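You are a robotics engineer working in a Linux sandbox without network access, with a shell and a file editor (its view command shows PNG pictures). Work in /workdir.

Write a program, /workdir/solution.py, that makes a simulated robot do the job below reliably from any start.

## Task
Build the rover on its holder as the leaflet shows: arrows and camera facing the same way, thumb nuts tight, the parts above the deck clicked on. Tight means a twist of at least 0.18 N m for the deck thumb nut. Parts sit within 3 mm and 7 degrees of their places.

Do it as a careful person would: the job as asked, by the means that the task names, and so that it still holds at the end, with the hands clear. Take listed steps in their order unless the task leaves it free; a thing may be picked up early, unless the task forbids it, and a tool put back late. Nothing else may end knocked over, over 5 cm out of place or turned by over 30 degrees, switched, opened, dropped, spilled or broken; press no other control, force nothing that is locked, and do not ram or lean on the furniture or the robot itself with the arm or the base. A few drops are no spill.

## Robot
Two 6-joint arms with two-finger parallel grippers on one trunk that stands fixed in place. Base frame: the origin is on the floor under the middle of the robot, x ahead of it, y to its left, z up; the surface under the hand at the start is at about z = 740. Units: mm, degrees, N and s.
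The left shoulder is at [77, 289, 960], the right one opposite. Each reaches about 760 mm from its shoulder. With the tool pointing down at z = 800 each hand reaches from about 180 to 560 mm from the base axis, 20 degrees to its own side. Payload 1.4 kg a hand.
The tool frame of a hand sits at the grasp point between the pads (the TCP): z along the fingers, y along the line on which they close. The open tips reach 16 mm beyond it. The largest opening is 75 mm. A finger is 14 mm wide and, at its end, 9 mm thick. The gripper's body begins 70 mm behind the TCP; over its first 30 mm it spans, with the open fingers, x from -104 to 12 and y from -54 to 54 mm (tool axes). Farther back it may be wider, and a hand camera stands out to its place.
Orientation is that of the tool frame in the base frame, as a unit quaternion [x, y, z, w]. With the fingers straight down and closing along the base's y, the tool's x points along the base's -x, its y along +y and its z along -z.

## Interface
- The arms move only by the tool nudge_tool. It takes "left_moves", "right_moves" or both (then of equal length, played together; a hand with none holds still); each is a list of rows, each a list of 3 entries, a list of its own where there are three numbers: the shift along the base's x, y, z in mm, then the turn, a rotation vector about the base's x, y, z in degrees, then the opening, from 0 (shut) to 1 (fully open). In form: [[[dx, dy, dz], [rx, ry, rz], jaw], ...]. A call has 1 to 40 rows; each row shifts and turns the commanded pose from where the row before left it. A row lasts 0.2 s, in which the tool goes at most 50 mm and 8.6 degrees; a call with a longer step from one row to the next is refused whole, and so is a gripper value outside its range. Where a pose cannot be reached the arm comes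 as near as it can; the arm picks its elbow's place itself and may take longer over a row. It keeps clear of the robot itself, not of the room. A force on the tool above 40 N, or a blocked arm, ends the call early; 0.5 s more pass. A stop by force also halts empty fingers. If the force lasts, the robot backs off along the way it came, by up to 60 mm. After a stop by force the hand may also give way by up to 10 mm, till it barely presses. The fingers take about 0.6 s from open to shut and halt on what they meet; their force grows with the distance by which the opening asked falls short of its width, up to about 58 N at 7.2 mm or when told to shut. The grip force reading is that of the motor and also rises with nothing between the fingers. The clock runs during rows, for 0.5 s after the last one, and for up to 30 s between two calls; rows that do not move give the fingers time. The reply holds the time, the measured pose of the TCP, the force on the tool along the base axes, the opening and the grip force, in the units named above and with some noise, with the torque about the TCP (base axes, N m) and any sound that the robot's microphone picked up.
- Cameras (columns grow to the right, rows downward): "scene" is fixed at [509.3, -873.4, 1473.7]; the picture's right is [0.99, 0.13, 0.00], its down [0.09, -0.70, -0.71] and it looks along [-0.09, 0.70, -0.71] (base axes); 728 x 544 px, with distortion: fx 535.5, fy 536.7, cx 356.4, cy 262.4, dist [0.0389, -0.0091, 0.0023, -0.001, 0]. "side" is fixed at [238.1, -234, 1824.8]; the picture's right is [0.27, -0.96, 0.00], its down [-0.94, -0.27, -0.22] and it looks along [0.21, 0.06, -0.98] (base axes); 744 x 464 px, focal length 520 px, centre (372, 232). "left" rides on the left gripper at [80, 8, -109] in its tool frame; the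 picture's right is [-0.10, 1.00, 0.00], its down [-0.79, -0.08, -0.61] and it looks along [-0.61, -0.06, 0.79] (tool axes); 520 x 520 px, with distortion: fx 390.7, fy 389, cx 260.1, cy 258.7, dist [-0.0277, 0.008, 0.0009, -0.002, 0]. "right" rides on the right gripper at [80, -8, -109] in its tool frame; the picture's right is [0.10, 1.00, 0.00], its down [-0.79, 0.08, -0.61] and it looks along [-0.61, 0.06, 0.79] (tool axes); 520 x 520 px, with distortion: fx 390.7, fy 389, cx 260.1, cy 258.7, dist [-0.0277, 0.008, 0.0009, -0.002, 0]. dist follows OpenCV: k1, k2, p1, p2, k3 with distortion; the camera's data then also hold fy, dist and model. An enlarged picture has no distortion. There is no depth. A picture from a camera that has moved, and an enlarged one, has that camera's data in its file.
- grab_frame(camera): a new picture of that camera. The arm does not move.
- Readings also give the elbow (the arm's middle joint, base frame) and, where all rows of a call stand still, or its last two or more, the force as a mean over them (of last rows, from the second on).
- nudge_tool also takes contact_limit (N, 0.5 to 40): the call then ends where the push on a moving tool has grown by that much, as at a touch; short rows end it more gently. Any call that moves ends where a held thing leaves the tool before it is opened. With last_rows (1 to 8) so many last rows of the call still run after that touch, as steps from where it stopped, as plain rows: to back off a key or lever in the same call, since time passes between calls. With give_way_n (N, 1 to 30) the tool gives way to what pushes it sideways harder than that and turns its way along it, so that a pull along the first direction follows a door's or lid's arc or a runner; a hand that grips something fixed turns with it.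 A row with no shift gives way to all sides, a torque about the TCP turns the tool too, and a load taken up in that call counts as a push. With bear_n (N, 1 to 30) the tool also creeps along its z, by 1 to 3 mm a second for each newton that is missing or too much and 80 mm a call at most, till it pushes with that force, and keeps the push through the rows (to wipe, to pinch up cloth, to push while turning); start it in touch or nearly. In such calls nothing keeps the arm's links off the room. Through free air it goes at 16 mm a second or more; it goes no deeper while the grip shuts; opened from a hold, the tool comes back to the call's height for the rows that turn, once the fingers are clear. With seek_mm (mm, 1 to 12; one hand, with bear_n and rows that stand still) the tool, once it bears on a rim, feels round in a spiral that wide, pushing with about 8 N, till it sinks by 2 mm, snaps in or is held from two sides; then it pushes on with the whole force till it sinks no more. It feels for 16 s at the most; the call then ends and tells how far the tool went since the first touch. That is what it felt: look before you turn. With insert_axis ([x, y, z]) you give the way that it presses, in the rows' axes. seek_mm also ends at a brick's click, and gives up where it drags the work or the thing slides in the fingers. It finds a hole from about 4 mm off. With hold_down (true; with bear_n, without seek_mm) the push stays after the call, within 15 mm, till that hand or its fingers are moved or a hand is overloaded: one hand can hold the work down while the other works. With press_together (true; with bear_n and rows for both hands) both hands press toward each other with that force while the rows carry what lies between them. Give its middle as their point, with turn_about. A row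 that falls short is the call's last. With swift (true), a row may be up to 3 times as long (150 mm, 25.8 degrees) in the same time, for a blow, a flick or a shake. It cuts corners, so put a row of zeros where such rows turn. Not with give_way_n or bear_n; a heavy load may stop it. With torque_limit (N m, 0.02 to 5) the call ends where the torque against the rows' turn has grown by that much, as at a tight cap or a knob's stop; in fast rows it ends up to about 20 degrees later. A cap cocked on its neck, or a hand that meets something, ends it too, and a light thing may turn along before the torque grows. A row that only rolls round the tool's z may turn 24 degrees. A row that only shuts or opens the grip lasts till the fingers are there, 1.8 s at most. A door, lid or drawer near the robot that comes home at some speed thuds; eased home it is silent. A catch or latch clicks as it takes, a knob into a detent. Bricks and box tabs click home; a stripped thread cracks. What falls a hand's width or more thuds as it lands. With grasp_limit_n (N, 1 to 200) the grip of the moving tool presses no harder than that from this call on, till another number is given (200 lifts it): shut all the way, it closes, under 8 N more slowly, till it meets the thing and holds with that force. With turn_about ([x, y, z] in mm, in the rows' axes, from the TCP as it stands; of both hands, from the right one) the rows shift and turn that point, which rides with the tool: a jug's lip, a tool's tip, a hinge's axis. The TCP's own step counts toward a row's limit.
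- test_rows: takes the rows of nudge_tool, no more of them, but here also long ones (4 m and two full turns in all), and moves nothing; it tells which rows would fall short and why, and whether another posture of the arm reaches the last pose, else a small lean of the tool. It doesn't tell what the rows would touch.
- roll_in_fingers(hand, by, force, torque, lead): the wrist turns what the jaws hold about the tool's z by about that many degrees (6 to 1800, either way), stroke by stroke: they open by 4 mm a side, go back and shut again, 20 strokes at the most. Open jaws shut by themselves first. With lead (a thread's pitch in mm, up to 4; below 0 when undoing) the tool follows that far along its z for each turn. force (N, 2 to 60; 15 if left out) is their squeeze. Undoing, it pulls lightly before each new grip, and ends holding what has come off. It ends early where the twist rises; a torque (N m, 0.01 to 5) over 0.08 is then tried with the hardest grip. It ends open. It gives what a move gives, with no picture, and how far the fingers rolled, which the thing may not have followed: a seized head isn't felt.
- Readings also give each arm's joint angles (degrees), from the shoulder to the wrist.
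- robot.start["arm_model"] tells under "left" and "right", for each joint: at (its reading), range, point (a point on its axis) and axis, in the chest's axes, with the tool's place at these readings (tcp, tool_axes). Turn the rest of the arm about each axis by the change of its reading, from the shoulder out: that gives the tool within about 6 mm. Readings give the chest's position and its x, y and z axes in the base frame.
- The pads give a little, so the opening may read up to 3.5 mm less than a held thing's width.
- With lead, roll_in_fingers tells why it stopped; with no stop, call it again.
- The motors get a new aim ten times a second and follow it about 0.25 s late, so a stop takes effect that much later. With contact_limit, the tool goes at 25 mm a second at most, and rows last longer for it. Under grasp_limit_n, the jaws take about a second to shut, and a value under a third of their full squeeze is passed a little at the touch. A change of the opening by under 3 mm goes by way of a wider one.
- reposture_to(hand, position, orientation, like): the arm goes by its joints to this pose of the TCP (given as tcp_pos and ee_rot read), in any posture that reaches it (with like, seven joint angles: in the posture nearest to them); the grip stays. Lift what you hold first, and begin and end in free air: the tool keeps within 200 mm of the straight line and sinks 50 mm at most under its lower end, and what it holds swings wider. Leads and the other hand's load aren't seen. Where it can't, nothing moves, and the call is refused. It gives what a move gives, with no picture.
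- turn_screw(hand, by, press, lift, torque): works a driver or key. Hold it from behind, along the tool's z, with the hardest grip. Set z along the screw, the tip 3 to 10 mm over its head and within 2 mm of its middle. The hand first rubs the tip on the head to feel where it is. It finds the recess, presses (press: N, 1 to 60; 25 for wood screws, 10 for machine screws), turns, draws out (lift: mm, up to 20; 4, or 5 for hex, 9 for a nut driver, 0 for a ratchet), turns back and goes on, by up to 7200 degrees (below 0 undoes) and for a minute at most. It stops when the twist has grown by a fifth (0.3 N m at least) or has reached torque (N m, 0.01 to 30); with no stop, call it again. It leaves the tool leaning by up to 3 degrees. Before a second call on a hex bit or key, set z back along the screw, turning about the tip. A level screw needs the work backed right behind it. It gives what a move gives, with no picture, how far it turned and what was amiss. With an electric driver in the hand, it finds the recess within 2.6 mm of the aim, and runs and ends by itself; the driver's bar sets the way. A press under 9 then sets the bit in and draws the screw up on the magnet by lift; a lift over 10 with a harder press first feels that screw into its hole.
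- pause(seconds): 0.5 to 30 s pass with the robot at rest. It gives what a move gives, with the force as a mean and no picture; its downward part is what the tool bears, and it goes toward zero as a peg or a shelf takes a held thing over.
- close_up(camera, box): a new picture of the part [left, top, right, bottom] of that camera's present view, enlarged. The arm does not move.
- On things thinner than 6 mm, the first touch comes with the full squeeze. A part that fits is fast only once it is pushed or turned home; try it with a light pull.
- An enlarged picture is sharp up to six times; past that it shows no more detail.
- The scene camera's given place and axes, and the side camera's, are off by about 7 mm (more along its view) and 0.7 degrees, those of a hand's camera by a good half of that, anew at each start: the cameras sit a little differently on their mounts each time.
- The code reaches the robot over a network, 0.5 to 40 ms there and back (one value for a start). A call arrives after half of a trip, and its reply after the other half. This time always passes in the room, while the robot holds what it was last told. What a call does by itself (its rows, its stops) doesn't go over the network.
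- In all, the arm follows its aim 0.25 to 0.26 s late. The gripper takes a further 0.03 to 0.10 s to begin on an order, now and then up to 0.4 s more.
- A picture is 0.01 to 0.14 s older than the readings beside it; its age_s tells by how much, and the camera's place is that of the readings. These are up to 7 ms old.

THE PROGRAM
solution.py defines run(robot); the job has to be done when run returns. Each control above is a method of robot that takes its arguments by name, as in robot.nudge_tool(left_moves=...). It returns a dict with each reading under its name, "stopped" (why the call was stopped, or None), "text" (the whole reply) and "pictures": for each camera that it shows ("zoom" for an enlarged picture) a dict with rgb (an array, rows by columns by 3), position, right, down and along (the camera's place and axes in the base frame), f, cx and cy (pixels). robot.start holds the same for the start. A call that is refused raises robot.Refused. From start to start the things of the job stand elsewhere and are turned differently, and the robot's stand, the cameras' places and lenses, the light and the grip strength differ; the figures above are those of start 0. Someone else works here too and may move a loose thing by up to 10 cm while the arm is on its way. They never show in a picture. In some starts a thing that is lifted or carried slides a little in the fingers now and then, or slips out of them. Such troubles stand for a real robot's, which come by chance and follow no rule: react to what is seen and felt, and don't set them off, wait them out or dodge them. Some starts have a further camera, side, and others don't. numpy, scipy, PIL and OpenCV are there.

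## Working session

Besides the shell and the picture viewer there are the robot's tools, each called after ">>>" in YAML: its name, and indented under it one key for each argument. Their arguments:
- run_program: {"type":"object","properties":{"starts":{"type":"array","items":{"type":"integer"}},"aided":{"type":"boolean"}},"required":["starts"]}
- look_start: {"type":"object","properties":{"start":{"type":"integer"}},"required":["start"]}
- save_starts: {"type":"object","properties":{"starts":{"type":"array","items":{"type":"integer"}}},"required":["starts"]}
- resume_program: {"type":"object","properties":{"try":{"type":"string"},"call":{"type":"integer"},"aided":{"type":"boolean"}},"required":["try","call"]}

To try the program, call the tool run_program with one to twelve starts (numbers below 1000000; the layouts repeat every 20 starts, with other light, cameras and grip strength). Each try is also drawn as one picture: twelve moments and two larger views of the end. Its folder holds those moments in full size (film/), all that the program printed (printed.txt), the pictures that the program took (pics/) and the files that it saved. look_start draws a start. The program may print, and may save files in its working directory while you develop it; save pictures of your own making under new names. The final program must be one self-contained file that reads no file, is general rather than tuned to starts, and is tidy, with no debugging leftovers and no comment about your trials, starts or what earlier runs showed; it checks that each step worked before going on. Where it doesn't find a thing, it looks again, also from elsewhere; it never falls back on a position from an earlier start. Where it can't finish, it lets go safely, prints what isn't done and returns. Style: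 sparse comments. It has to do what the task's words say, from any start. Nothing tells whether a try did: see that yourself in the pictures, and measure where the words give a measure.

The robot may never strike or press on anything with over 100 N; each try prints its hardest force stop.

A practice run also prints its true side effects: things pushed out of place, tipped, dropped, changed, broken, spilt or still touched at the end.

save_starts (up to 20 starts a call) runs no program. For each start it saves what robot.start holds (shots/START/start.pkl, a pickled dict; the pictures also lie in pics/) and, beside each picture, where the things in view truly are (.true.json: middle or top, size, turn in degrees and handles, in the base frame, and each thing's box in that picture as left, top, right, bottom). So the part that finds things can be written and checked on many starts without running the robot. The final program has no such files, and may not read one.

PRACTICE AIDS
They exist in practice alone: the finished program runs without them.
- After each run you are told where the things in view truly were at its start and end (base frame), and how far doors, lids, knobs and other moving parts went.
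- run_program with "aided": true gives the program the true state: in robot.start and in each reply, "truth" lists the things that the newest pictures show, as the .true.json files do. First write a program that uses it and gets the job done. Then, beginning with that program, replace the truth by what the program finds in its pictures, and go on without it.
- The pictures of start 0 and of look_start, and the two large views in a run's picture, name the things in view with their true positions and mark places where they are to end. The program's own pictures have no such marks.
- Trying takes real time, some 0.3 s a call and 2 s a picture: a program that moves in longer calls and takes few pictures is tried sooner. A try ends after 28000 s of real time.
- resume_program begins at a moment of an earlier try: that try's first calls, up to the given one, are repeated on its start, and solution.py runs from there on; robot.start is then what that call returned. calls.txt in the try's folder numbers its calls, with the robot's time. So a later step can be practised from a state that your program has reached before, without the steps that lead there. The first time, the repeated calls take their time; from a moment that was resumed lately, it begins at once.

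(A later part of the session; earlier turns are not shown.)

```bash
cd /workdir; cat src/45_world.py src/50_plan.py
```

```text
# ---------------------------------------------------------------- the world

CHEST = np.array([[x, y, z] for x, z in ((184, 795), (184, 815), (182, 836), (172, 854), (130, 858), (90, 858), (50, 858))
                  for y in range(-450, 451, 12)], float)


class Thing:
    def __init__(self, kind, T):
        self.kind, self.shape, self.T = kind, kind.shape, T
        self.loose = kind in PINCHES
        self.failures, self.misses = [], 0

    def fail(self, tool):
        """Note a pose of the tool at which taking it failed."""
        self.failures.append(tool)
        self.misses += 1

    @property
    def middle(self):
        return apply(self.T, self.shape.centre)


class World:
    """The things found so far, the points on the furniture, and a map of the table."""

    def __init__(self):
        self.things, self.furniture, self.doubts = [], CHEST, []
        self.fixtures = np.zeros(GRID.shape[:2], bool)
        self.open_table = np.zeros(GRID.shape[:2])

    def add(self, kind, fit):
        self.things.append(Thing(kind, fit.T))
        return self.things[-1]

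    def changed(self, without, extra):
        """A copy with some things taken away and others added."""
        world = copy.copy(self)
        world.things = [t for t in self.things if t not in without] + extra
        return world

    def near(self, point, reach, without=()):
        return [t for t in self.things if t not in without and norm(t.middle - point) < reach + t.shape.radius]

    def bodies(self, point=np.zeros(3), reach=np.inf, without=()):
        return [(t.shape, t.T) for t in self.near(point, reach, without)]

    def points(self, point, reach, spacing, without=()):
        X = np.vstack([self.furniture] + [apply(T, shape.cloud(spacing)) for shape, T in self.bodies(point, reach, without)])
        return X[norm(X - point) < reach]

    def chart(self, views):
        """Take the table's extent and the large things on it from the views; those rise toward their far side."""
        table = Map(views, self.bodies())
        self.fixtures = table.fixtures()
        points = [CHEST] + [ring(76, TABLE + z, t.T[:2, 3], 90) for t in self.things if t.kind is CHASSIS for z in (3, 10)]
        for patch in regions(self.fixtures, 2000):
            xy = GRID[::4, ::4][patch[::4, ::4]]
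            tops = np.minimum(70 + 1.73 * (norm(xy) - norm(xy).min()), 260)
            rim = ~(cv2.erode(patch.astype(np.uint8), disc(14)) > 0)[::4, ::4][patch[::4, ::4]]
            points.append(np.c_[xy, TABLE + tops])
            points += [np.c_[xy, TABLE + z + 0 * tops][rim & (z < tops - 12)] for z in (8, 38, 66, 100, 140, 190)]
        self.furniture = np.vstack(points)
        aloof = np.all([norm(GRID - t.T[:2, 3]) > 175 for t in self.things if t.kind in (CHASSIS, DECK)], 0)
        self.open_table = CELL * distance_transform_edt(table.table & ~self.fixtures & ~(table.gaps() & aloof))

    def find_plate(self, views, kind):
        height = CHASSIS_TOP if kind is CHASSIS else TABLE + PLATE
        for place in Map(views, self.bodies(), height).plates(kind.colour):
            for view in best_views(views, np.r_[place, height], 90)[:2]:
                fit = search(view, kind, place, 25, self.bodies())
                if fit.found > 0.4 and fit.match > 0.75:
                    return self.add(kind, fit)
        return None

    def find_rest(self, views):
        """The wooden bar: its line comes from its edges, its place along that from its colour."""
        table = Map(views, self.bodies(), TABLE + 16)
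        strips = cv2.morphologyEx(np.uint8(table.share['beech'] > 0.3), cv2.MORPH_CLOSE, disc(9))
        for strip in regions(strips * (self.open_table > 20), 1500)[:1]:
            place = GRID[strip].mean(0)
            fits = [search(view, REST, place, 35, self.bodies()) for view in best_views(views, np.r_[place, TABLE], 70)[:3]]
            if fits:
                poses = max(fits, key=lambda fit: fit.found * fit.seen).T @ pose(np.outer(np.arange(-90, 91, 3), X_AXIS))
                top = [[x, y, 20] for x in range(-114, 115, 3) for y in (-10, 0, 10)]
                beech = on_map(np.where(table.count > 0, table.share['beech'] - 0.25 * table.share['wood'], 0), apply(poses, top))
                self.things.append(Thing(REST, poses[np.argmax(beech.sum(1))]))

    def parts(self):
        return [(t.shape, t.T) for t in self.things if t.kind is not REST]

    def loose(self, kind):
        return [t for t in self.things if t.kind is kind and t.loose]

    def refit(self, view, thing, span):
        """Correct a thing's pose if the view shows it within span mm of where it was; gives the Fit."""
        others = self.bodies(thing.middle, 110, [thing])
        fit = settle(view, thing.kind, slide(view, thing.shape, [grounded(thing.kind, thing.T)], span, others)[0], others)
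        if thing.kind is DECK and thing.loose:
            fit = right_way_round(view, thing.kind, fit, others)
        say('refit', thing.kind.name, pose_twist(inv(thing.T) @ fit.T), fit.found, fit.match, fit.seen, view=view, item=(thing.shape, fit.T))
        if confirming(fit):
            thing.T = fit.T
        return fit

    def review(self, view, things, fallen=()):
        """Correct the things that the view shows, add new ones, and forget those whose place is bare or taken by another."""
        unsure = {}
        for thing in things:
            if view.inside(view.project(thing.middle), 10) and not confirming(self.refit(view, thing, 10)) and thing.loose:
                fit = Fit(view, thing.shape, thing.T, self.bodies(thing.middle, 110, [thing]))
                if fit.seen > 0.6 and thing.kind is not DECK or fit.seen > 0.3 and fit.wooden > 0.8:
                    unsure[thing] = fit
        self.things = [t for t in self.things if t not in unsure]
        self.notice([view], fallen)
        for thing, fit in unsure.items():
            if fit.wooden < 0.7 and not any(norm(t.middle - thing.middle) < 22 for t in self.things):
                self.things.append(thing)
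            else:
                say('gone', thing.kind.name, thing.middle)

    def notice(self, views, fallen=()):
        """Add the parts that the views show in unexplained places; what stays unexplained becomes a doubt."""
        doubts = []
        for _ in range(2):
            earlier, doubts = doubts, []
            table = Map(views, self.parts(), TABLE + 12)
            for spot in table.spots(self.open_table > 12):
                if any(norm(spot[0] - other[0]) < 3 for other in earlier) or not self.identify(views, *spot, fallen):
                    doubts.append(spot)
        self.doubts = [spot for spot in self.doubts if not on_map(table.count, spot[0])] + doubts

    def notice_aloft(self, view, kind, plate):
        """Add a part of this kind that has fallen on a plate of the rover."""
        top = plate.T[2, 3]
        others = [(t.shape, t.T) for t in self.things if t.middle[2] > top and t is not plate]
        share = Map([view], others, top + 10).share[kind.colour]
        for patch in regions((share > 0.5) & (norm(GRID - plate.T[:2, 3]) < 125), 70)[:4]:
            place, span = GRID[patch].mean(0), 12 + kind.shape.radius / 2
            fits = [search(view, kind, place, span, others, True, top + lift) for lift in (2, 22)]
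            fit = max(fits, key=lambda f: f.score)
            say('aloft', kind.name, fit.T[:3, 3], fit.T[2, :3], fit.found, fit.match, fit.seen, view=view, item=(kind.shape, fit.T))
            middle = apply(fit.T, kind.shape.centre)
            clear = convincing(fit) and fit.found > (0.8 if kind is NUT else 0.66) and angle(view.T[:3, 3] - middle, UP) < 45
            if clear and norm(middle[:2] - plate.T[:2, 3]) < 125 and not self.occupied(middle, [plate]):
                return self.add(kind, fit)
        return None

    def occupied(self, point, without=()):
        return any(t.shape.gap(apply(inv(t.T), [point]))[0] < 3 for t in self.near(point, 5, without) if t.kind is not REST)

    def identify(self, views, place, area, colours, fallen):
        point = np.r_[place, TABLE + 12]
        near = self.bodies(point, 110, [t for t in self.things if t.kind is REST])
        if self.occupied(point):
            return False
        kinds = [kind for kind in KIT if colours[kind.colour] + colours['red'] * (kind is BUTTON) > 0.12
                 and area > 0.15 * kind.shape.radius ** 2]
        for view in best_views(views, point, 30, near)[:1] if kinds else ():
            fits = {kind: search(view, kind, place, 12 + np.sqrt(area) / 2, near, kind in fallen) for kind in kinds}
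            kind = max(fits, key=lambda k: gain(fits[k]))
            unlikely = kind is NUT and abs(fits[kind].T[2, 2]) < 0.7 and fits[kind].found < 0.8
            if convincing(fits[kind]) and not unlikely and not self.occupied(apply(fits[kind].T, kind.shape.centre)):
                say('noticed', kind.name, fits[kind].T[:3, 3], fits[kind].T[2, :3], fits[kind].found, fits[kind].match, view=view, item=(kind.shape, fits[kind].T))
                return self.add(kind, fits[kind])
        return False


# ---------------------------------------------------------------- planning

STEEPEST = 64.0
HOVER = 38.0
SUPPLE = 44.0
EASY = 3.5
EYE = np.array([80.0, 0, -109, 1])


@functools.lru_cache(maxsize=None)
def field(shape):
    return Field(shape, *((1.0, 16) if shape is FINGER else (3.0, 45) if shape.radius > 80 else (1.5, 24)))


def in_frames(T, X):
    return (X.astype(np.float32) - T[:, None, :3, 3].astype(np.float32)) @ T[:, :3, :3].astype(np.float32)


def hand_room(T, gaps, fine, coarse):
    """How far the hand at the poses T is from the table and from points; its body counts as nearer than it is."""
    lowest = [(T[:, 2, None, :3] * shape.points).sum(-1) + T[:, 2, 3:] - TABLE for shape in (FINGER, BODY)]
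    fingers = np.minimum(lowest[0], lowest[0] - 2 * T[:, 2, 1:2] * FINGER.points[:, 1]).min(1) - np.abs(T[:, 2, 1]) * gaps / 2
    X = in_frames(T, fine)
    X[..., 1] = np.abs(X[..., 1]) - np.reshape(gaps, (-1, 1)) / 2
    fingers = np.minimum(fingers, field(FINGER)(X).min(1, initial=15))
    body = np.minimum(lowest[1].min(1) + 3, field(BODY)(in_frames(T, coarse)).min(1, initial=42))
    return np.minimum(fingers, body / 2 - 2)


def link_room(arm, q, points):
    """The same for the wrist and the forearm."""
    joints = chain(arm.side, q)[0][:, 2:5]
    X = np.concatenate([np.linspace(joints[:, 0], joints[:, 1], 6, axis=1), joints[:, 2:]], 1)
    distance = np.minimum(cKDTree(points).query(X, distance_upper_bound=120)[0], X[..., 2] - TABLE)
    return (distance.min(1) - 50) / 2


class Grasps:
    """Tool poses in a kind's frame: one row for each of its twins, one column for each sort of grasp."""

    def __init__(self, kind, poses, widths, costs):
        self.poses, self.widths, self.costs = kind.twins[:, None] @ np.array(poses), np.array(widths), np.array(costs)


@functools.lru_cache(maxsize=None)
def grasps_of(kind):
    poses, widths, costs = [], [], []
    depths = ((9, 0, 0), (12.5, 0.35, 0)) + ((15.5, 1.6, 3.75),) * (kind is not BUTTON)
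    for point, axis, width, cost in PINCHES[kind]:
        start = np.c_[np.roll(axis, -1), axis, np.roll(axis, 1)]
        for flip in (0, 180) if kind.period in (180, 360) else (0,):
            for depth, extra, first in depths:
                for R in start @ spin(1, np.arange(first, 360, 7.5)) @ spin(2, flip):
                    poses.append(pose(point - depth * R[:, 2], R))
                    widths.append(width)
                    costs.append(cost + extra)
    poses, widths, own = np.array(poses), np.array(widths), kind.shape.cloud(4)
    X = in_frames(poses, own)
    body = field(BODY)(X).min(1)
    X[..., 1] = np.abs(X[..., 1]) - widths[:, None] / 2
    room = np.where(X[..., 1] > 1, field(FINGER)(X), 20).min(1)
    keep = (room > 2.5) & (body > 8)
    return Grasps(kind, poses[keep], widths[keep], (costs + 0.8 * ramp(-room, -8, -2.5) ** 2)[keep])


def effort(arm, tools, rise=HOVER, steepest=STEEPEST, ease=45.0, care=0.6, least_bend=0):
    """The cost of tool poses by their slant, a stretched elbow and the joints' ends; infinite out of reach."""
    slant = np.arccos(np.clip(-tools[..., 2, 2], -1, 1)) / DEG
    cost = np.full(slant.shape, np.inf)
    able = slant < steepest
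    low, high = (arm.rough_joints(shifted(tools[able], lift * UP)) for lift in (0, rise))
    spare, bend = np.minimum(leeway(low), leeway(high)), np.minimum(low[:, 2], high[:, 2])
    strain = ramp(-spare, -12, 0) ** 2 + 1.5 * ramp(-bend, -64, -27) ** 2 + 2.5 * ramp(-low[:, 2], -42, -28) ** 2
    blind = tools[able][:, 0] @ [56, 0, -76, 1] < 185
    cost[able] = np.where((spare > 1.5) & (bend > least_bend), (slant[able] / ease) ** 2 + care * strain + blind, np.inf)
    return cost


def blindness(world, thing, T, tools):
    """The cost of tool poses from which the camera sees a thing on the table hidden, or too flatly to tell its distance."""
    middle, eyes = apply(T, thing.shape.centre), (tools.reshape(-1, 4, 4) @ EYE)[:, :3]
    X, normals, _ = thing.shape.skin(thing.shape.radius / 5)
    X = apply(T, X[normals @ T[2, :3] > 0.5])
    X, over = X[::1 + len(X) // 7], np.nonzero(eyes[:, 2] > TABLE)[0]
    hidden = np.zeros((len(X), len(eyes)), bool)
    for shape, place in world.bodies(middle, 110, [thing]):
        local = apply(inv(place), eyes[over])
        hidden[:, over] |= [shape.hides(point, local, 2.0) for point in apply(inv(place), X + 2.5 * UP)]
    return (4 * ramp(hidden.mean(0), 0.3, 1) + 0.6 * ramp(angle(eyes - middle, UP), 66, 84)).reshape(tools.shape[:-2])


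def standoff(world, tool, way, gap):
    """The pose to look from before going in by a way; farther back where the hand would be close to something."""
    points = world.points(tool[:3, 3], 400, 7)
    shifts = np.array([k * way + lift * UP for k, lift in ((1, 20), (1.7, 6), (1, 45), (2.4, 6), (1.8, 45), (3.2, 6))])
    path = pose(tool[:3, 3] + np.linspace(way, shifts, 4)[1:], tool[:3, :3])
    rooms = hand_room(path.reshape(-1, 4, 4), gap, points, points).reshape(3, -1)
    return path[-1, np.argmax(np.minimum(rooms[-1], 11) + 3 * np.minimum(rooms.min(0), 3) - 0.2 * np.arange(len(shifts)))]


def turned_from(tool, tools):
    """From 0 for tools that point as this one does, to 1 from about 25 degrees on."""
    return ramp(3 - np.sum(tool[:3, :3] * tools[..., :3, :3], (-2, -1)), 0, 0.2)


def resembles(tool, tools):
    return (norm(tools[..., :3, 3] - tool[:3, 3]) < 12) & (turned_from(tool, tools) < 0.75)


class Site:
    """A thing at a pose where it is to be taken or left, and the room that the hand has there."""

    def __init__(self, world, thing, T, way_out=(HOVER * UP,), favoured=None, grasps=None, turning=False, **limits):
        self.thing, self.T, self.way_out = thing, T, np.array(way_out)
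        self.favoured, self.turning, self.limits = favoured, turning, limits
        self.grasps = grasps or grasps_of(thing.kind)
        self.least = 0.3 if grasps else 1.5
< truncated lines 285-355 >
...limit, if there is one."""
    base = np.array([start.effort(arm).min(0) + end.effort(arm).min(0) + start.grasps.costs for arm in arms])
    best = None
    for k, sort in zip(*np.unravel_index(np.argsort(base, None), base.shape)):
        if base[k, sort] >= limit - 0.05:
            break
        move = Move(arms[k], sort, start, end)
        if move.cost < limit:
            best, limit = move, move.cost
    return best


def taking_cost(world, arms, thing):
    """The least cost of taking a thing with room to spare; up to EASY is no trouble."""
    site = Site(world, thing, thing.T, way_out(world, thing))
    site.least = 4.5
    return min(min(usable(site, arm, site.effort(arm).min(0) + site.grasps.costs, 3).values(), default=99) for arm in arms)


def way_out(world, thing):
    """Shifts that take a thing off the table: straight up, else out from under what is over it first."""
    X = apply(inv(thing.T), world.points(thing.middle, thing.shape.radius + 100, 4, [thing]))
    back = thing.T[:3, :3].T

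    def room(path):
        return field(thing.shape)(X - (path @ back.T)[:, None]).min(initial=20)

    least, rise = min(room(np.zeros((1, 3))), 3) - 0.1, np.linspace(4, HOVER, 9)[:, None] * UP
    if room(rise) >= least:
        return [HOVER * UP]
    for length in (10, 20, 32, 46, 62):
        ends = spin(2, np.arange(0, 360, 15))[:, :, 0] * length + 1.5 * UP
        rooms = [room(end + rise) * (room(np.linspace(0.3, 1, 5)[:, None] * end) >= least - 1.5) for end in ends]
        if max(rooms) > 5:
            return [ends[np.argmax(rooms)], ends[np.argmax(rooms)] + HOVER * UP]
    return [HOVER * UP]


def free_places(world, thing, rover):
    """Places on the open table where a thing can be put down, clear of the others and of the rover."""
    xy = GRID[::8, ::8].reshape(-1, 2)
    radius = norm((thing.shape.points - thing.shape.centre)[:, :2] if thing.T[2, 2] > 0.9 else
                  thing.shape.points - thing.shape.centre).max()
    others = np.vstack([apply(T, shape.cloud(12))[:, :2] for shape, T in world.bodies(without=[thing])] +
                       [[spot[0]] for spot in world.doubts])
    room = np.minimum(np.minimum(cKDTree(others).query(xy)[0], norm(xy - rover[:2, 3]) - 128), on_map(world.open_table, xy))
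    keep = (room > radius + 12) & (norm(xy[:, None] - SHOULDERS).min(1) < 560)
    return xy[keep], 0.5 * ramp(radius - room[keep], -45, -12) + 1.5 * ramp(-xy[keep, 0], -330, -230)


@functools.lru_cache(maxsize=None)
def slant_costs(kind, *down):
    """For each sort of grasp, the cost of its slant where the thing rests that way down on the bare table."""
    grasps, nothing = grasps_of(kind), np.zeros((0, 3))
    tools = kind.resting(np.array(down)) @ grasps.poses
    room = np.array([hand_room(row, np.minimum(grasps.widths + 9, SPAN), nothing, nothing) for row in tools])
    slants = angle(tools[..., :3, 2], -UP)
    return np.where((room > 1.5) & (slants < STEEPEST), (slants / 45) ** 2, np.inf).min(0)


def staged_move(world, arms, thing, start, seat, rover):
    """A Move to a place on the table from which the thing can go to its seat, or else one that brings it nearer to that."""
    kind, grasps, present = thing.kind, start.grasps, thing.kind.posture(thing.T)
    places, crowding = free_places(world, thing, rover)
    direct = crowding + (norm(places - thing.middle[:2]) + norm(places - rover[:2, 3])) / 1500
    middling = crowding + np.abs(norm(places[:, None] - SHOULDERS) - 380).sum(1) / 500
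    handy = present == 0 and norm(thing.middle[:2] - SHOULDERS).max() < 520
    stages = [(0, kind.downs[0], True)] + [(k, kind.downs[k], False) for k in range(present + (not handy))]
    for posture, down, onward in stages + [(0, -UP, False)] * (kind is DRIVE and present == 0):
        errand = direct if onward else middling
        order = np.argsort(errand)[:90 + 110 * (posture > 0)]
        yaws = np.arange(0, 360 if posture else kind.period or 1, 20)
        poses = pose(np.c_[places[order], 0 * order])[:, None] @ np.array([kind.resting(down, yaw=yaw) for yaw in yaws])
        base = grasps.costs + slant_costs(kind, *down)
        firsts = {arm: usable(start, arm, start.effort(arm).min(0) + base, 10) for arm in arms}
        if onward:
            nexts = {arm: usable(seat, arm, seat.effort(arm).min(0) + base, 6) for arm in arms}
        elif posture:
            base = grasps.costs + np.min([slant_costs(kind, *easier) for easier in kind.downs[:posture]], 0)
            sorts = np.argsort(base + slant_costs(kind, *down))[:6]
            nexts = {arm: {sort: base[sort] for sort in sorts} for arm in arms}
        cost = errand[order, None] + cheapest(firsts, poses, grasps)
        if onward or posture:
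            cost += cheapest(nexts, poses, grasps)
        best, limit = None, np.inf
        for tried in range(50):
            i, j = np.unravel_index(np.argmin(cost), cost.shape)
            if cost[i, j] >= limit - 0.15 or best and tried > 13:
                break
            cost[norm(places[order] - places[order[i]]) < 40] += 0.1
            cost[:, j] += 0.05
            cost[i, j] = np.inf
            site = Site(world, thing, poses[i, j])
            move = best_move(arms, start, site)
            total = errand[order[i]] + (move.cost if move else np.inf)
            if move and onward:
                total += getattr(best_move(arms, site, seat), 'cost', np.inf)
            elif move and posture:
                total += min(own + site.rate(arm, sort)[0] for arm in arms for sort, own in nexts[arm].items())
            if total < limit:
                best, limit = move, total
        if best:
            best.cost = limit + (0 if onward else 3)
            return best
    return None


def resting_site(world, arm, thing, rover, grasps):
    """A near place on the table where a thing can be left with the grasp that the hand has, upright if that can be."""
    kind = thing.kind
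    places, crowding = free_places(world, thing, rover)
    errand = crowding + norm(places - thing.middle[:2]) / 400
    order = np.argsort(errand)[:40]
    for down in kind.downs:
        poses = np.array([kind.resting(down, 0, 0, yaw) for yaw in range(0, 360, 20)])
        poses = pose(np.c_[places[order], 0 * order])[:, None] @ poses
        cost = errand[order, None] + cheapest({arm: {0: 0}}, poses, grasps)
        for i, j in list(zip(*np.unravel_index(np.argsort(cost, None), cost.shape)))[:25]:
            site = cost[i, j] < np.inf and Site(world, thing, poses[i, j], grasps=grasps)
            if site and site.rate(arm, 0)[0] < np.inf:
                return site
    return None


def usable(site, arm, base, count):
    """Some cheap sorts of grasp that work at a site, with their costs there."""
    found = {}
    for sort in np.argsort(base):
        if base[sort] == np.inf or len(found) == count:
            break
        if site.rate(arm, sort)[0] < np.inf:
            found[sort] = site.rate(arm, sort)[0] + site.grasps.costs[sort]
    return found


def cheapest(choices, poses, grasps):
    """For each pose of a thing, the least cost of reaching it with any of the arms' chosen sorts of grasp."""
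    cost = np.full(poses.shape[:-2], np.inf)
    for arm, sorts in choices.items():
        for sort, own in sorts.items():
            cost = np.minimum(cost, own + effort(arm, poses[..., None, :, :] @ grasps.poses[:, sort]).min(-1))
    return cost


def fingertip_poses(thing, others):
    """Tool poses that set the shut fingertips on top of a thing, where they touch it, and a cost for a poor place."""
    X, normals, _ = thing.shape.skin(2.5)
    X = X[(normals @ thing.T[2, :3] > 0.75) & ~thing.shape.hides(apply(inv(thing.T), thing.middle + 500 * UP), X)]
    X = apply(thing.T, X)
    support = (norm((X[:, None] - X) * [1, 1, 2]) < 6).sum(1)
    beside = np.where(others[:, 2] > X[:, 2:], norm(X[:, None, :2] - others[:, :2]), 20).min(1, initial=20)
    costs = (1.5 * (norm(X[:, :2] - thing.middle[:2]) / thing.shape.radius) ** 2 + 1.5 * ramp(-support, -15, -3) +
             4.5 * ramp(-beside, -12, 0))
    order = np.argsort(costs)
    order = order[np.sort(np.unique(np.floor(X[order] / max(thing.shape.radius / 4.5, 5)), axis=0, return_index=True)[1])[:24]]
    way, slant, roll = (g.ravel() for g in np.meshgrid(range(0, 360, 20), (12, 28, 42, 53, 62), range(0, 360, 30)))
    R = spin(2, way) @ spin(1, 180 - slant) @ spin(2, roll)
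    corners = square(7, 9, 16) @ R.transpose(0, 2, 1)
    weights = np.exp(-corners[..., 2:])
    lowest = (corners * weights).sum(1) / weights.sum(1)
    return pose(X[order, None] - lowest, R).reshape(-1, 4, 4), np.repeat(X[order], len(R), 0), np.repeat(costs[order], len(R))


def drag_shifts(world, arms, thing, rover):
    """Shifts along which a thing can slide, with a cost for ending far from the arms or close to other things."""
    X = apply(inv(thing.T), world.points(thing.middle, thing.shape.radius + 110, 5, [thing]))
    shifts = np.vstack([spin(2, np.arange(0, 360, 15))[:, :, 0] * length for length in (25, 50, 80)])
    path = np.linspace(0, 1, 7)[:, None, None] * shifts @ thing.T[:3, :3]
    gaps = field(thing.shape)(X - path[:, :, None])
    room, meeting = gaps.min(-1, initial=22), np.diff((gaps < 1).sum(-1), axis=0).max(0) > 2
    ends = thing.middle + shifts
    inland = (on_map(world.open_table, ends) > thing.shape.radius + 10) & (on_map(world.open_table, ends - shifts / 2) > 15)
    free = (room.min(0) >= np.minimum(room[0], 5) - 1.6) & inland & ~meeting
    reaches = norm(ends[:, None, :2] - SHOULDERS)
    costs = (2 * ramp(-room[-1], -22, 0) + 2 * ramp(-norm(ends[:, :2] - rover[:2, 3]), -200, -100) +
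             np.interp(reaches.min(1), (470, 630, 780), (0, 5.3, 18)) + reaches.max(1) / 200 + 2 * ramp(-ends[:, 0], -330, -230))
    for k in [k for k in np.argsort(costs) if free[k]][:8]:
        moved = Thing(thing.kind, shifted(thing.T, shifts[k]))
        costs[k] -= 1.5 * (taking_cost(world.changed([thing], [moved]), arms, moved) < EASY)
    return shifts[free], costs[free]


def drag_path(arm, tool, shifts, shares):
    """The tool's poses at some shares of each shift; a hand that is stretched out rises as it comes in."""
    tip = apply(tool, [0, 0, 16])
    outward = unit((tip - arm.home[:3, 3]) * [1, 1, 0])
    leans = np.clip(-0.25 * shifts @ outward, 0, max(65 - angle(tool[:3, 2], outward), 0))
    turns = Rotation.from_rotvec(np.outer(np.outer(shares, leans), np.cross(UP, outward)) * DEG).as_matrix()
    return pose(tip + np.multiply.outer(shares, shifts), turns.reshape(len(shares), -1, 3, 3)) @ shifted(tool, -tip)


def best_drag(world, arms, thing, rover, favoured=None, least=2.5):
    """How to draw a thing into the open with the fingertips: the arm, the tool's pose, its way in, and the shift."""
    fine, coarse = world.points(thing.middle, 190, 5, [thing]), world.points(thing.middle, 460, 12, [thing])
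    near = np.vstack([fine[norm(fine - thing.middle) < 110], apply(thing.T, thing.shape.cloud(4))])
    shifts, outcomes = drag_shifts(world, arms, thing, rover)
    tools, spots, pressing = fingertip_poses(thing, fine)
    ahead = (spots - thing.middle) @ unit(shifts).T
    top_heavy = thing.kind in (NUT, BUTTON)
    tipping = 0.4 * np.maximum(ahead + 11, 0) if top_heavy else 1.5 * ramp(ahead, -4, 3) * (thing.shape.radius < 30)
    pressing = pressing + sum(0.7 * resembles(tool, tools) for tool in thing.failures) + blindness(world, thing, thing.T, tools)
    if favoured is not None:
        pressing = pressing + 0.6 * turned_from(favoured, tools)
    best, limit = None, np.inf
    for arm in arms if len(shifts) else ():
        costs = pressing + effort(arm, tools, 22, ease=60)
        hopes = costs + (tipping + outcomes).min(1)
        order = np.argsort(hopes)[:min(np.isfinite(costs).sum(), 6000)]
        tried = 0
        for some in np.array_split(order, 1 + len(order) // 150) if len(order) else ():
            if hopes[some[0]] >= limit or tried > 24:
                break
            rooms = hand_room(shifted(tools[some], 4.5 * UP), 0, near, coarse)
            for k in some[rooms > least][::3][:6]:
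                tried += 1
                tool, ways = tools[k], np.array([24 * UP, -24 * tools[k, :3, 2] + 6 * UP])
                entries = pose(tool[:3, 3] + ways[:, None] * [[0.5], [1]], tool[:3, :3])
                way = ways[np.argmax([hand_room(entry, 0, near, coarse).min() for entry in entries])]
                path = drag_path(arm, tool, shifts, [0.15, 0.4, 0.7, 1])
                rooms = hand_room(shifted(path, 2 * UP).reshape(-1, 4, 4), 0, fine, coarse).reshape(4, -1).min(0)
                able = (rooms > least - 0.5) & (leeway(arm.rough_joints(path)).min(0) > 1)
                total = np.where(able, costs[k] + tipping[k] + outcomes + 1.5 * ramp(-rooms, -8, 0) ** 2, np.inf)
                if total.min() < limit and link_room(arm, arm.rough_joints(tool[None]), np.vstack([CHEST[:1], coarse]))[0] > 2:
                    best, limit = (arm, tool, way, shifts[np.argmin(total)]), total.min()
    return best if best or least < 1 else best_drag(world, arms, thing, rover, favoured, 0.5)


def route(world, arm, q, held=None, hold=None):
    """Joint angles that lead to q, as low as leaves room for the hand and what it holds."""
    points = world.points(np.array([400, 0, 800]), 1000, 12, [held])
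    between = arm.tool_at(np.linspace(arm.q, q, 3 + int(np.abs(q - arm.q).max() / 6)))
    ends = between[[0, -1], :3, 3]
    best = (-np.inf, None)
    for height in np.arange(ends[:, 2].min(), 1130, 20):
        up, down = (np.arange(12, height - z, 24)[:, None] * UP for z in ends[:, 2])
        across = shifted(between, np.maximum(height - between[:, 2, 3:], 0) * UP)
        tools = [shifted(between[0], d) for d in up] + list(across[1:-1]) + [shifted(between[-1], d) for d in down[::-1]]
        way = np.vstack([arm.nearest_joints(np.array(tools)), q])
        path = np.vstack([arm.q, way])
        steps = 1 + (norm(np.diff(arm.tool_at(path)[:, :3, 3], axis=0)) // 16).astype(int)
        path = np.vstack([np.linspace(a, b, n + 1)[:-1] for a, b, n in zip(path, path[1:], steps)] + [q])
        tools = arm.tool_at(path)
        near = points[cKDTree(tools[:, :3, 3]).query(points, distance_upper_bound=420)[0] < 420]
        near = np.vstack([CHEST[:1], near])
        room = np.minimum(hand_room(tools, max(arm.gap, arm.jaw), near, near), link_room(arm, path, near))
        if held:
            T = tools @ hold
            lowest = apply(T, held.shape.points)[..., 2].min(1) - TABLE
            room = np.minimum(room, np.minimum(field(held.shape)(in_frames(T, near)).min(1), lowest) * 0.7)
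        away = norm(tools[:, None, :3, 3] - ends) + np.abs(path[:, None] - path[[0, -1]]).max(-1)
        wanted = np.minimum(13, (room[[0, -1]] - 2.5 + 0.1 * away).min(1))
        margin = (room - wanted).min()
        if margin > best[0] + 0.5:
            best = (margin, way)
        if margin >= 0:
            return way
    return best[1]
```

```bash
cd /workdir; cat src/70_skills.py src/80_main.py
```

```text
# ---------------------------------------------------------------- taking and leaving things

LIGHT = 2.5


def centred(hold, grasp):
    """The nearest pose in the hand that the closed fingers allow."""
    off = pose_twist(hold @ grasp)
    return twist_pose(off * [1, 0, 1, 0, 1, 0]) @ inv(grasp)


def close(A, B, shift, turn):
    off = pose_twist(inv(A) @ B)
    return norm(off[:3]) < shift and norm(off[3:]) < turn


class Handler(Seeker):
    def approach(self, move):
        """Bring the open hand over the thing and look; gives the move as it can be made from there."""
        arm, thing = move.arm, move.thing
        self.use(arm)
        for _ in range(3):
            arm.jaw = min(move.opening + 10, SPAN)
            above = standoff(self.world, thing.T @ move.grasp, move.way_in, arm.jaw)
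            if not self.travel(arm, arm.nearest_joints(above[None])[0]):
                break
            self.locate(arm, thing)
            better = best_move([arm], Site(self.world, thing, thing.T, way_out(self.world, thing), above), move.end)
            if better is None:
                break
            move = better
            if close(above, standoff(self.world, thing.T @ move.grasp, move.way_in, arm.jaw), 22, 18):
                return move
        thing.fail(thing.T @ move.grasp)
        return None

    def reach(self, move):
        """Lower the fingers round the thing; tells whether they stand well."""
        arm, thing = move.arm, move.thing
        arm.jaw = move.opening
        for tolerance, shares in ((0, (1, 0.75, 0.48)), (1, (0.36, 0)), (1.3, [0]), (1.8, [0]), (2.3, [0])):
            path = [shifted(thing.T @ move.grasp, share * move.way_in) for share in shares]
            arm.glide(path, 25 if tolerance else 50)
            if arm.held_off(path[-1]):
                say('held off', arm.tool[:3, 3] - path[-1][:3, 3])
                return False
            view, others = self.look(arm, None if tolerance else thing.middle), self.world.bodies(thing.middle, 110, [thing])
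            level = ramp(unit(thing.middle - view.T[:3, 3])[2], -0.5, -0.1)
            prior = information(thing.T, (3, 3, 3 * level + 1.5), (1, 1, 2), about=thing.shape.centre)
            fit = refine(view, thing.shape, thing.T, prior, grounded(thing.kind, thing.T), others, (12, 8, 5, 4, 3, 2.5))
            off = pose_twist(inv(arm.tool) @ fit.T @ move.grasp)
            say('at grasp', off, fit.found, fit.match, fit.T[2, 3] - grounded(thing.kind, fit.T)[2, 3], view=view, item=(thing.shape, fit.T))
            if fit.found < 0.35 or fit.match < 0.4 or tolerance and off[2] > 7:
                return False
            thing.T = fit.T
            if np.all(np.abs(off) < tolerance * np.array([2, 2.2, 2, 2.5, 5, 2.5])):
                return True
        return False

    def grip(self, move):
        """Close the fingers on the thing; tells whether the hand has it."""
        move = self.approach(move)
        if move is None:
            return False
        arm, thing = move.arm, move.thing
        if self.reach(move):
            self.hold = self.sure_hold = centred(inv(arm.tool) @ thing.T, move.grasp)
            arm.set_jaw(move.width - 0.5, 0)
            say('closed', arm.gap - move.width)
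            if -4.5 < arm.gap - move.width < 3:
                self.held, self.move = thing, move
                arm.load = (WEIGHTS.get(thing.kind, 0.15), apply(self.hold, thing.shape.centre))
                return True
            arm.set_jaw(move.opening)
        thing.fail(thing.T @ move.grasp)
        arm.glide([shifted(arm.tool, move.way_in)])
        return False

    def take(self, move):
        """Pick the thing up; tells whether the hand has it."""
        if not self.grip(move):
            return False
        self.active.glide([shifted(self.active.tool, shift) for shift in self.move.start.way_out], hold=0)
        self.check_grip()
        return True

    def drag(self, thing):
        """Draw a thing that no hand can take into the open; tells whether that could be done."""
        plan = best_drag(self.world, self.arms, thing, self.chassis.T)
        for _ in range(3):
            if plan is None:
                return False
            arm, tool, way_in, shift = plan
            self.use(arm)
            arm.jaw, above, before = 0.0, standoff(self.world, tool, way_in, 0), thing.middle
            say('== drag', thing.kind.name, thing.middle, arm.name, arm.rough_joints(tool), plan[3], arm.robot.t)
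            self.travel(arm, arm.nearest_joints(above[None])[0])
            self.locate(arm, thing)
            plan = best_drag(self.world, [arm], thing, self.chassis.T, tool)
            if plan and close(above, standoff(self.world, plan[1], plan[2], 0), 25, 20):
                break
            if norm(thing.middle - before) < 5:
                plan = arm, shifted(tool, thing.middle - before), way_in, shift
                break
            plan = plan or best_drag(self.world, self.arms, thing, self.chassis.T)
        else:
            return False
        self.draw(thing, *plan)
        return True

    def draw(self, thing, arm, tool, way_in, shift):
        """Press the shut fingertips on the thing and slide it along."""
        arm.glide([shifted(tool, share * way_in) for share in (1, 0.4)], 40)
        if not arm.held_off(shifted(tool, 0.4 * way_in)):
            before = thing.middle
            self.world.refit(self.look(arm, before), thing, 8)
            tool = shifted(tool, thing.middle - before)
            arm.glide([shifted(tool, 4 * UP), shifted(tool, -2 * UP)], 20)
            say('pressed', arm.tool[:3, 3] - tool[:3, 3], view=self.look(arm), item=(thing.shape, thing.T))
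        if not arm.stopped and arm.tool[2, 3] < tool[2, 3] + 7.5:
            path = drag_path(arm, arm.tool, shift[None], np.linspace(0, 1, 2 + int(norm(shift) / 5))[1:])[:, 0]
            arm.rub(path, apply(path, [[0, 0, 16]])[:, 0], 3.5)
            moved = apply(arm.tool, [0, 0, 16]) - apply(tool, [0, 0, 16])
            say('dragged', moved, shift)
            thing.T = shifted(thing.T, moved * [1, 1, 0] * (1 if moved[2] > -5 else 0.6))
        arm.glide([shifted(arm.tool, way_in), standoff(self.world, arm.tool, way_in, 0)])
        thing.failures, thing.misses = thing.failures + [tool], 0
        self.locate(arm, thing)

    def check_grip(self):
        arm, thing = self.active, self.held
        thing.T = arm.tool @ self.hold
        if arm.gap < self.move.width - 7:
            self.held, arm.load = None, NO_LOAD
            self.dropped.add(thing.kind)
            raise self.lose(thing)

    def carry(self, T):
        """Bring the held thing to a pose, or as near to it as the arm can."""
        arm = self.active
        self.travel(arm, arm.nearest_joints((T @ inv(self.hold))[None])[0])
        self.check_grip()

    def lower(self, goal, heights, speed):
        """Move the held thing straight through some heights over its goal; gives its offset from that."""
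        self.active.glide([shifted(goal, z * UP) @ inv(self.hold) for z in heights], speed, point=goal[:3, 3])
        self.check_grip()
        off = np.r_[self.held.T[:3, 3] - goal[:3, 3], pose_twist(inv(goal) @ self.held.T)[3:]]
        say('   at', off)
        return off

    def measure_hold(self, view):
        """Find how the thing sits in the fingers now; tells whether the view showed that."""
        arm, thing, grasp = self.active, self.held, self.move.grasp
        tool, others = arm.tool, self.world.bodies(thing.middle, 60, [thing])

        def pulled(hold, sideways=3.0, tilt=5.0):
            T, across = tool @ centred(hold, grasp), unit(np.cross(tool[:3, 1], UP))
            axes = np.c_[across, tool[:3, 1], np.cross(across, tool[:3, 1])]
            prior = information(T, (sideways, 0.6, 3), (0.6, tilt, 0.8), axes, apply(grasp, [0, 0, 9]))
            return refine(view, thing.shape, tool @ hold, prior, T, others, (10, 7, 5, 4, 3, 2.5))

        fit = pulled(self.sure_hold, *((0.6, 0.5) if thing.shape.radius < 30 else (3, 1.2 if thing.kind is DRIVE else 0.6)))
        if fit.found < 0.75:
            turns = pose((0, 0, 9)) @ pose(R=spin(1, np.arange(-48, 49, 6))) @ pose((0, 0, -9))
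            poses = slide(view, thing.shape, tool @ turns @ self.hold, 14, level=False)[:4] if fit.found < 0.62 else []
            other = max((pulled(hold) for hold in [self.hold] + [inv(tool) @ T for T in poses]), key=lambda f: f.found)
            if other.found > max(fit.found + 0.12, 0.5):
                say('slid', fit.found, pose_twist(inv(tool) @ fit.T @ grasp))
                fit, self.sure_hold = other, inv(tool) @ other.T
        say('hold', pose_twist(inv(tool) @ fit.T @ grasp), fit.found, fit.match, fit.seen, view=view, item=(thing.shape, fit.T))
        if fit.found > 0.35:
            self.hold, thing.T = inv(tool) @ fit.T, fit.T
        return fit.found > 0.35

    def as_held(self):
        """The grasp that the hand really has."""
        return Grasps(self.held.kind, [inv(self.hold)], [self.move.width], [0])

    def open_hand(self):
        arm = self.active
        arm.load = NO_LOAD
        arm.relax(LIGHT * arm.clicked)
        arm.set_jaw(self.move.release)
        self.held = None

    def let_go(self):
        self.open_hand()
        self.active.glide([shifted(self.active.tool, self.move.way_back)])

    def put_down(self, planned=True):
        """Leave the held thing on the table: where the move meant it to go if that can be, else at the nearest free place."""
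        arm, thing, move = self.active, self.held, self.move
        for _ in range(3):
            if not planned:
                site = resting_site(self.world, arm, thing, self.chassis.T, self.as_held())
                if site is None:
                    raise Unfinished(f'there is no place to put the {thing.kind.name} down')
                move.end_at(site, 0, inv(self.hold))
            before = self.hold
            self.carry(shifted(move.goal, 30 * UP))
            self.measure_hold(self.look(arm))
            planned = close(before, self.hold, 6, 6)
            if planned:
                break
        self.lower(move.goal, (16, -7), 30)
        self.let_go()
        thing.T, thing.misses = pose(np.r_[thing.T[:2, 3], move.goal[2, 3]], move.goal[:3, :3]), 0


# ---------------------------------------------------------------- the job

class Job(Fitter):
    tries = 0

    def base_of(self, step):
        return self.chassis if step.base is CHASSIS else self.fitted[step.base, 0]

    def open_seats(self, step):
        return {k: self.base_of(step).T @ seat for k, seat in enumerate(step.seats) if (step.kind, k) not in self.fitted}

    def foresee(self, step):
        """The parts as they will sit by the time of a step, and that step's seats."""
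        bases, parts = {CHASSIS: self.chassis.T}, []
        for earlier in STEPS:
            seats = bases[earlier.base] @ np.array(earlier.seats)
            if earlier is step:
                return parts, seats
            bases[earlier.kind] = seats[0]
            parts += [Thing(earlier.kind, T) for T in seats]

    def set_aside(self, thing):
        """Bring a thing to a place where the rover will not be in the way; tells whether there was a way to."""
        step = next(step for step in STEPS if step.kind is thing.kind)
        parts, seats = self.foresee(step)
        later, start = self.world.changed([], parts), Site(self.world, thing, thing.T, way_out(self.world, thing))
        move = thing.misses < 3 and staged_move(later, self.arms, thing, start, step.site(later, thing, seats[0]), self.chassis.T)
        if not move:
            return self.drag(thing)
        say('== aside', thing.kind.name, thing.middle, move.arm.name, move.cost, move.goal[:3, 3], self.arms[0].robot.t)
        if self.take(move):
            self.put_down()
        return True

    def missing(self, kind):
        return KIT.get(kind, 1) - sum(fitted is kind for fitted, _ in self.fitted) - len(self.world.loose(kind))

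    def hemmed_in(self, thing, step, later):
        distance = norm((thing.middle - self.chassis.middle)[:2])
        if distance > 260 or distance < 145 and step.base is not CHASSIS:
            return distance < 145
        cost = taking_cost(later, self.arms, thing)
        return cost > EASY and (distance < 180 or cost > taking_cost(self.world, self.arms, thing) + 1)

    def make_room(self, step):
        """Find a step's parts, and bring out those that the growing rover would put beyond the hands."""
        world, kinds = self.world, [earlier.kind for earlier in STEPS[:STEPS.index(step)]]
        if self.missing(step.kind) > 0:
            self.hunt(step.kind, KIT.get(step.kind, 1))
        for _ in range(7):
            checkpoint(self, step)
            later = world.changed([t for t in world.things if t.loose and t.kind in kinds], self.foresee(step)[0])
            hemmed = [t for t in world.loose(step.kind) if self.hemmed_in(t, step, later)]
            try:
                if not any(map(self.set_aside, hemmed)):
                    return
            except Lost as lost:
                self.recover(lost.thing)

    def recover(self, thing):
        say('LOST', thing.kind.name, thing.middle)
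        if norm((thing.middle - self.plate.middle)[:2]) < 230:
            self.check_rover()
        if self.missing(thing.kind) > 0:
            self.hunt(thing.kind, len(self.world.loose(thing.kind)) + 1, thing.middle)

    def free(self, things):
        """Change the place of one of the things, or else of a neighbour that may be in the way."""
        neighbours = [other for thing in things for other in self.world.near(thing.middle, 60, things) if other.loose]
        if not any(map(self.drag, things)) and not any(map(self.set_aside, neighbours)):
            raise Unfinished(f'a {things[0].kind.name} lies where no hand can take it')

    def advance(self, step):
        """Fit one part, or at least bring it where it can be fitted from."""
        world, base, seats = self.world, self.base_of(step), self.open_seats(step)
        if not world.loose(step.kind) and not self.hunt(step.kind, 1):
            raise Unfinished(f'a {step.kind.name} was not found')
        things = world.loose(step.kind)
        move, k = half_done(world, self.arms, step, things, seats)
        started = move is not None
        if not started:
            if step.kind is CAMERA:
                self.find_lens(things[0])
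            move, k = choose(world, self.arms, step, things, seats, self.chassis.T)
            if move is None or move.thing.misses > 2:
                return self.free(things if move is None else [move.thing])
        thing = move.thing
        say('==', step.kind.name, thing.middle, move.arm.name, 'seat', k, move.cost, angle((thing.T @ move.grasp)[:3, 2], -UP), angle((move.goal @ move.grasp)[:3, 2], -UP), self.arms[0].robot.t, started)
        if step.kind is DECK and k is not None:
            self.rehearse(step, base, move)
        if not (self.grip(move) if started else self.take(move)):
            return None
        if k is None:
            return self.put_down()
        if started and self.finish_off(step, base) or self.insert(step, base):
            self.let_go()
            thing.T = seats[k]
            if self.active.sound != 'pop':
                thing.loose, self.fitted[step.kind, k] = False, thing
                for arm in self.arms:
                    arm.sound, arm.clicks = None, 0
            return None
        thing.failures.append(self.move.goal @ self.move.grasp)
        self.put_down(planned=False)
        return self.check_rover()

    def finish_off(self, step, base):
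        """Make a part fast that was found on its seat, or else lift it off that."""
        move, self.active.sound = self.move, None
        move.goal = min(move.goal @ step.kind.twins, key=lambda T: norm(pose_twist(inv(T) @ self.held.T)[3:]))
        if self.make_fast(step, base, move.goal):
            return True
        self.withdraw(step, move.goal)
        return False

    def inspect(self, plate):
        """Look over the parts on a plate, and count out again those that are not in their seats."""
        world = self.world
        unseen = {key: t for key, t in self.fitted.items() if t.middle[2] > plate.T[2, 3] and t is not plate}
        for view in self.peer(plate.middle + 20 * UP, 300, 6):
            T = self.sight(view, plate, plate.T)
            for key, thing in list(unseen.items()) if T is not None else ():
                seat, others = T @ inv(plate.T) @ thing.T, world.bodies(thing.middle, 130, [thing])
                fit = refine(view, thing.shape, seat, information(seat, 1.5, 1.5), blockers=others)
                say('inspect', thing.kind.name, pose_twist(inv(seat) @ fit.T), fit.found, fit.match, fit.seen, view=view, item=(thing.shape, fit.T))
                if fit.found > 0.45 and fit.match > 0.55 and fit.seen > 0.4 and close(seat, fit.T, 3.5, 6):
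                    del unseen[key]
            if not unseen:
                break
        for key in unseen:
            say('NOT SEATED', key[0].name)
            self.lose(self.fitted.pop(key))
        return not unseen

    def carry_out(self, step):
        while self.open_seats(step):
            checkpoint(self, step)
            self.tries += 1
            if self.tries > 24 + 3 * len(self.fitted):
                raise Unfinished(f'the {step.kind.name} could not be fitted')
            try:
                self.advance(step)
            except Lost as lost:
                self.recover(lost.thing)

    def build(self):
        for step in STEPS[1:]:
            self.make_room(step)
        for steps in (STEPS[:3], STEPS[3:]):
            for _ in range(3):
                for step in steps:
                    self.carry_out(step)
                if self.inspect(self.plate):
                    break
            else:
                raise Unfinished('not all parts were seen in their seats')

    def clear_hands(self):
        """Leave what is held where it is fast, or else on the table, and draw the arm back."""
        if self.held and self.bears_pull():
            self.let_go()
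        elif self.held:
            self.put_down(planned=False)
        if self.active:
            self.travel(self.active, PARK)

    def left_to_do(self):
        counts = {step.kind.name: sum((step.kind, k) not in self.fitted for k in range(len(step.seats))) for step in STEPS}
        return ', '.join(f'{count} x {name}' for name, count in counts.items() if count)


def attempt(action):
    """Tells whether the action ran to its end."""
    try:
        action()
    except Exception as problem:
        say('FAILED', traceback.format_exc())
        print(f'Interrupted: {problem}')
        return False
    return True


def run(robot):
    job = Job(robot)
    if attempt(job.survey):
        for _ in range(3):
            if attempt(job.build) or not attempt(job.clear_hands) or not attempt(job.check_rover):
                break
    attempt(job.clear_hands)
    print(f'Not fitted: {job.left_to_do()}.' if job.left_to_do() else 'The rover is built.')
```

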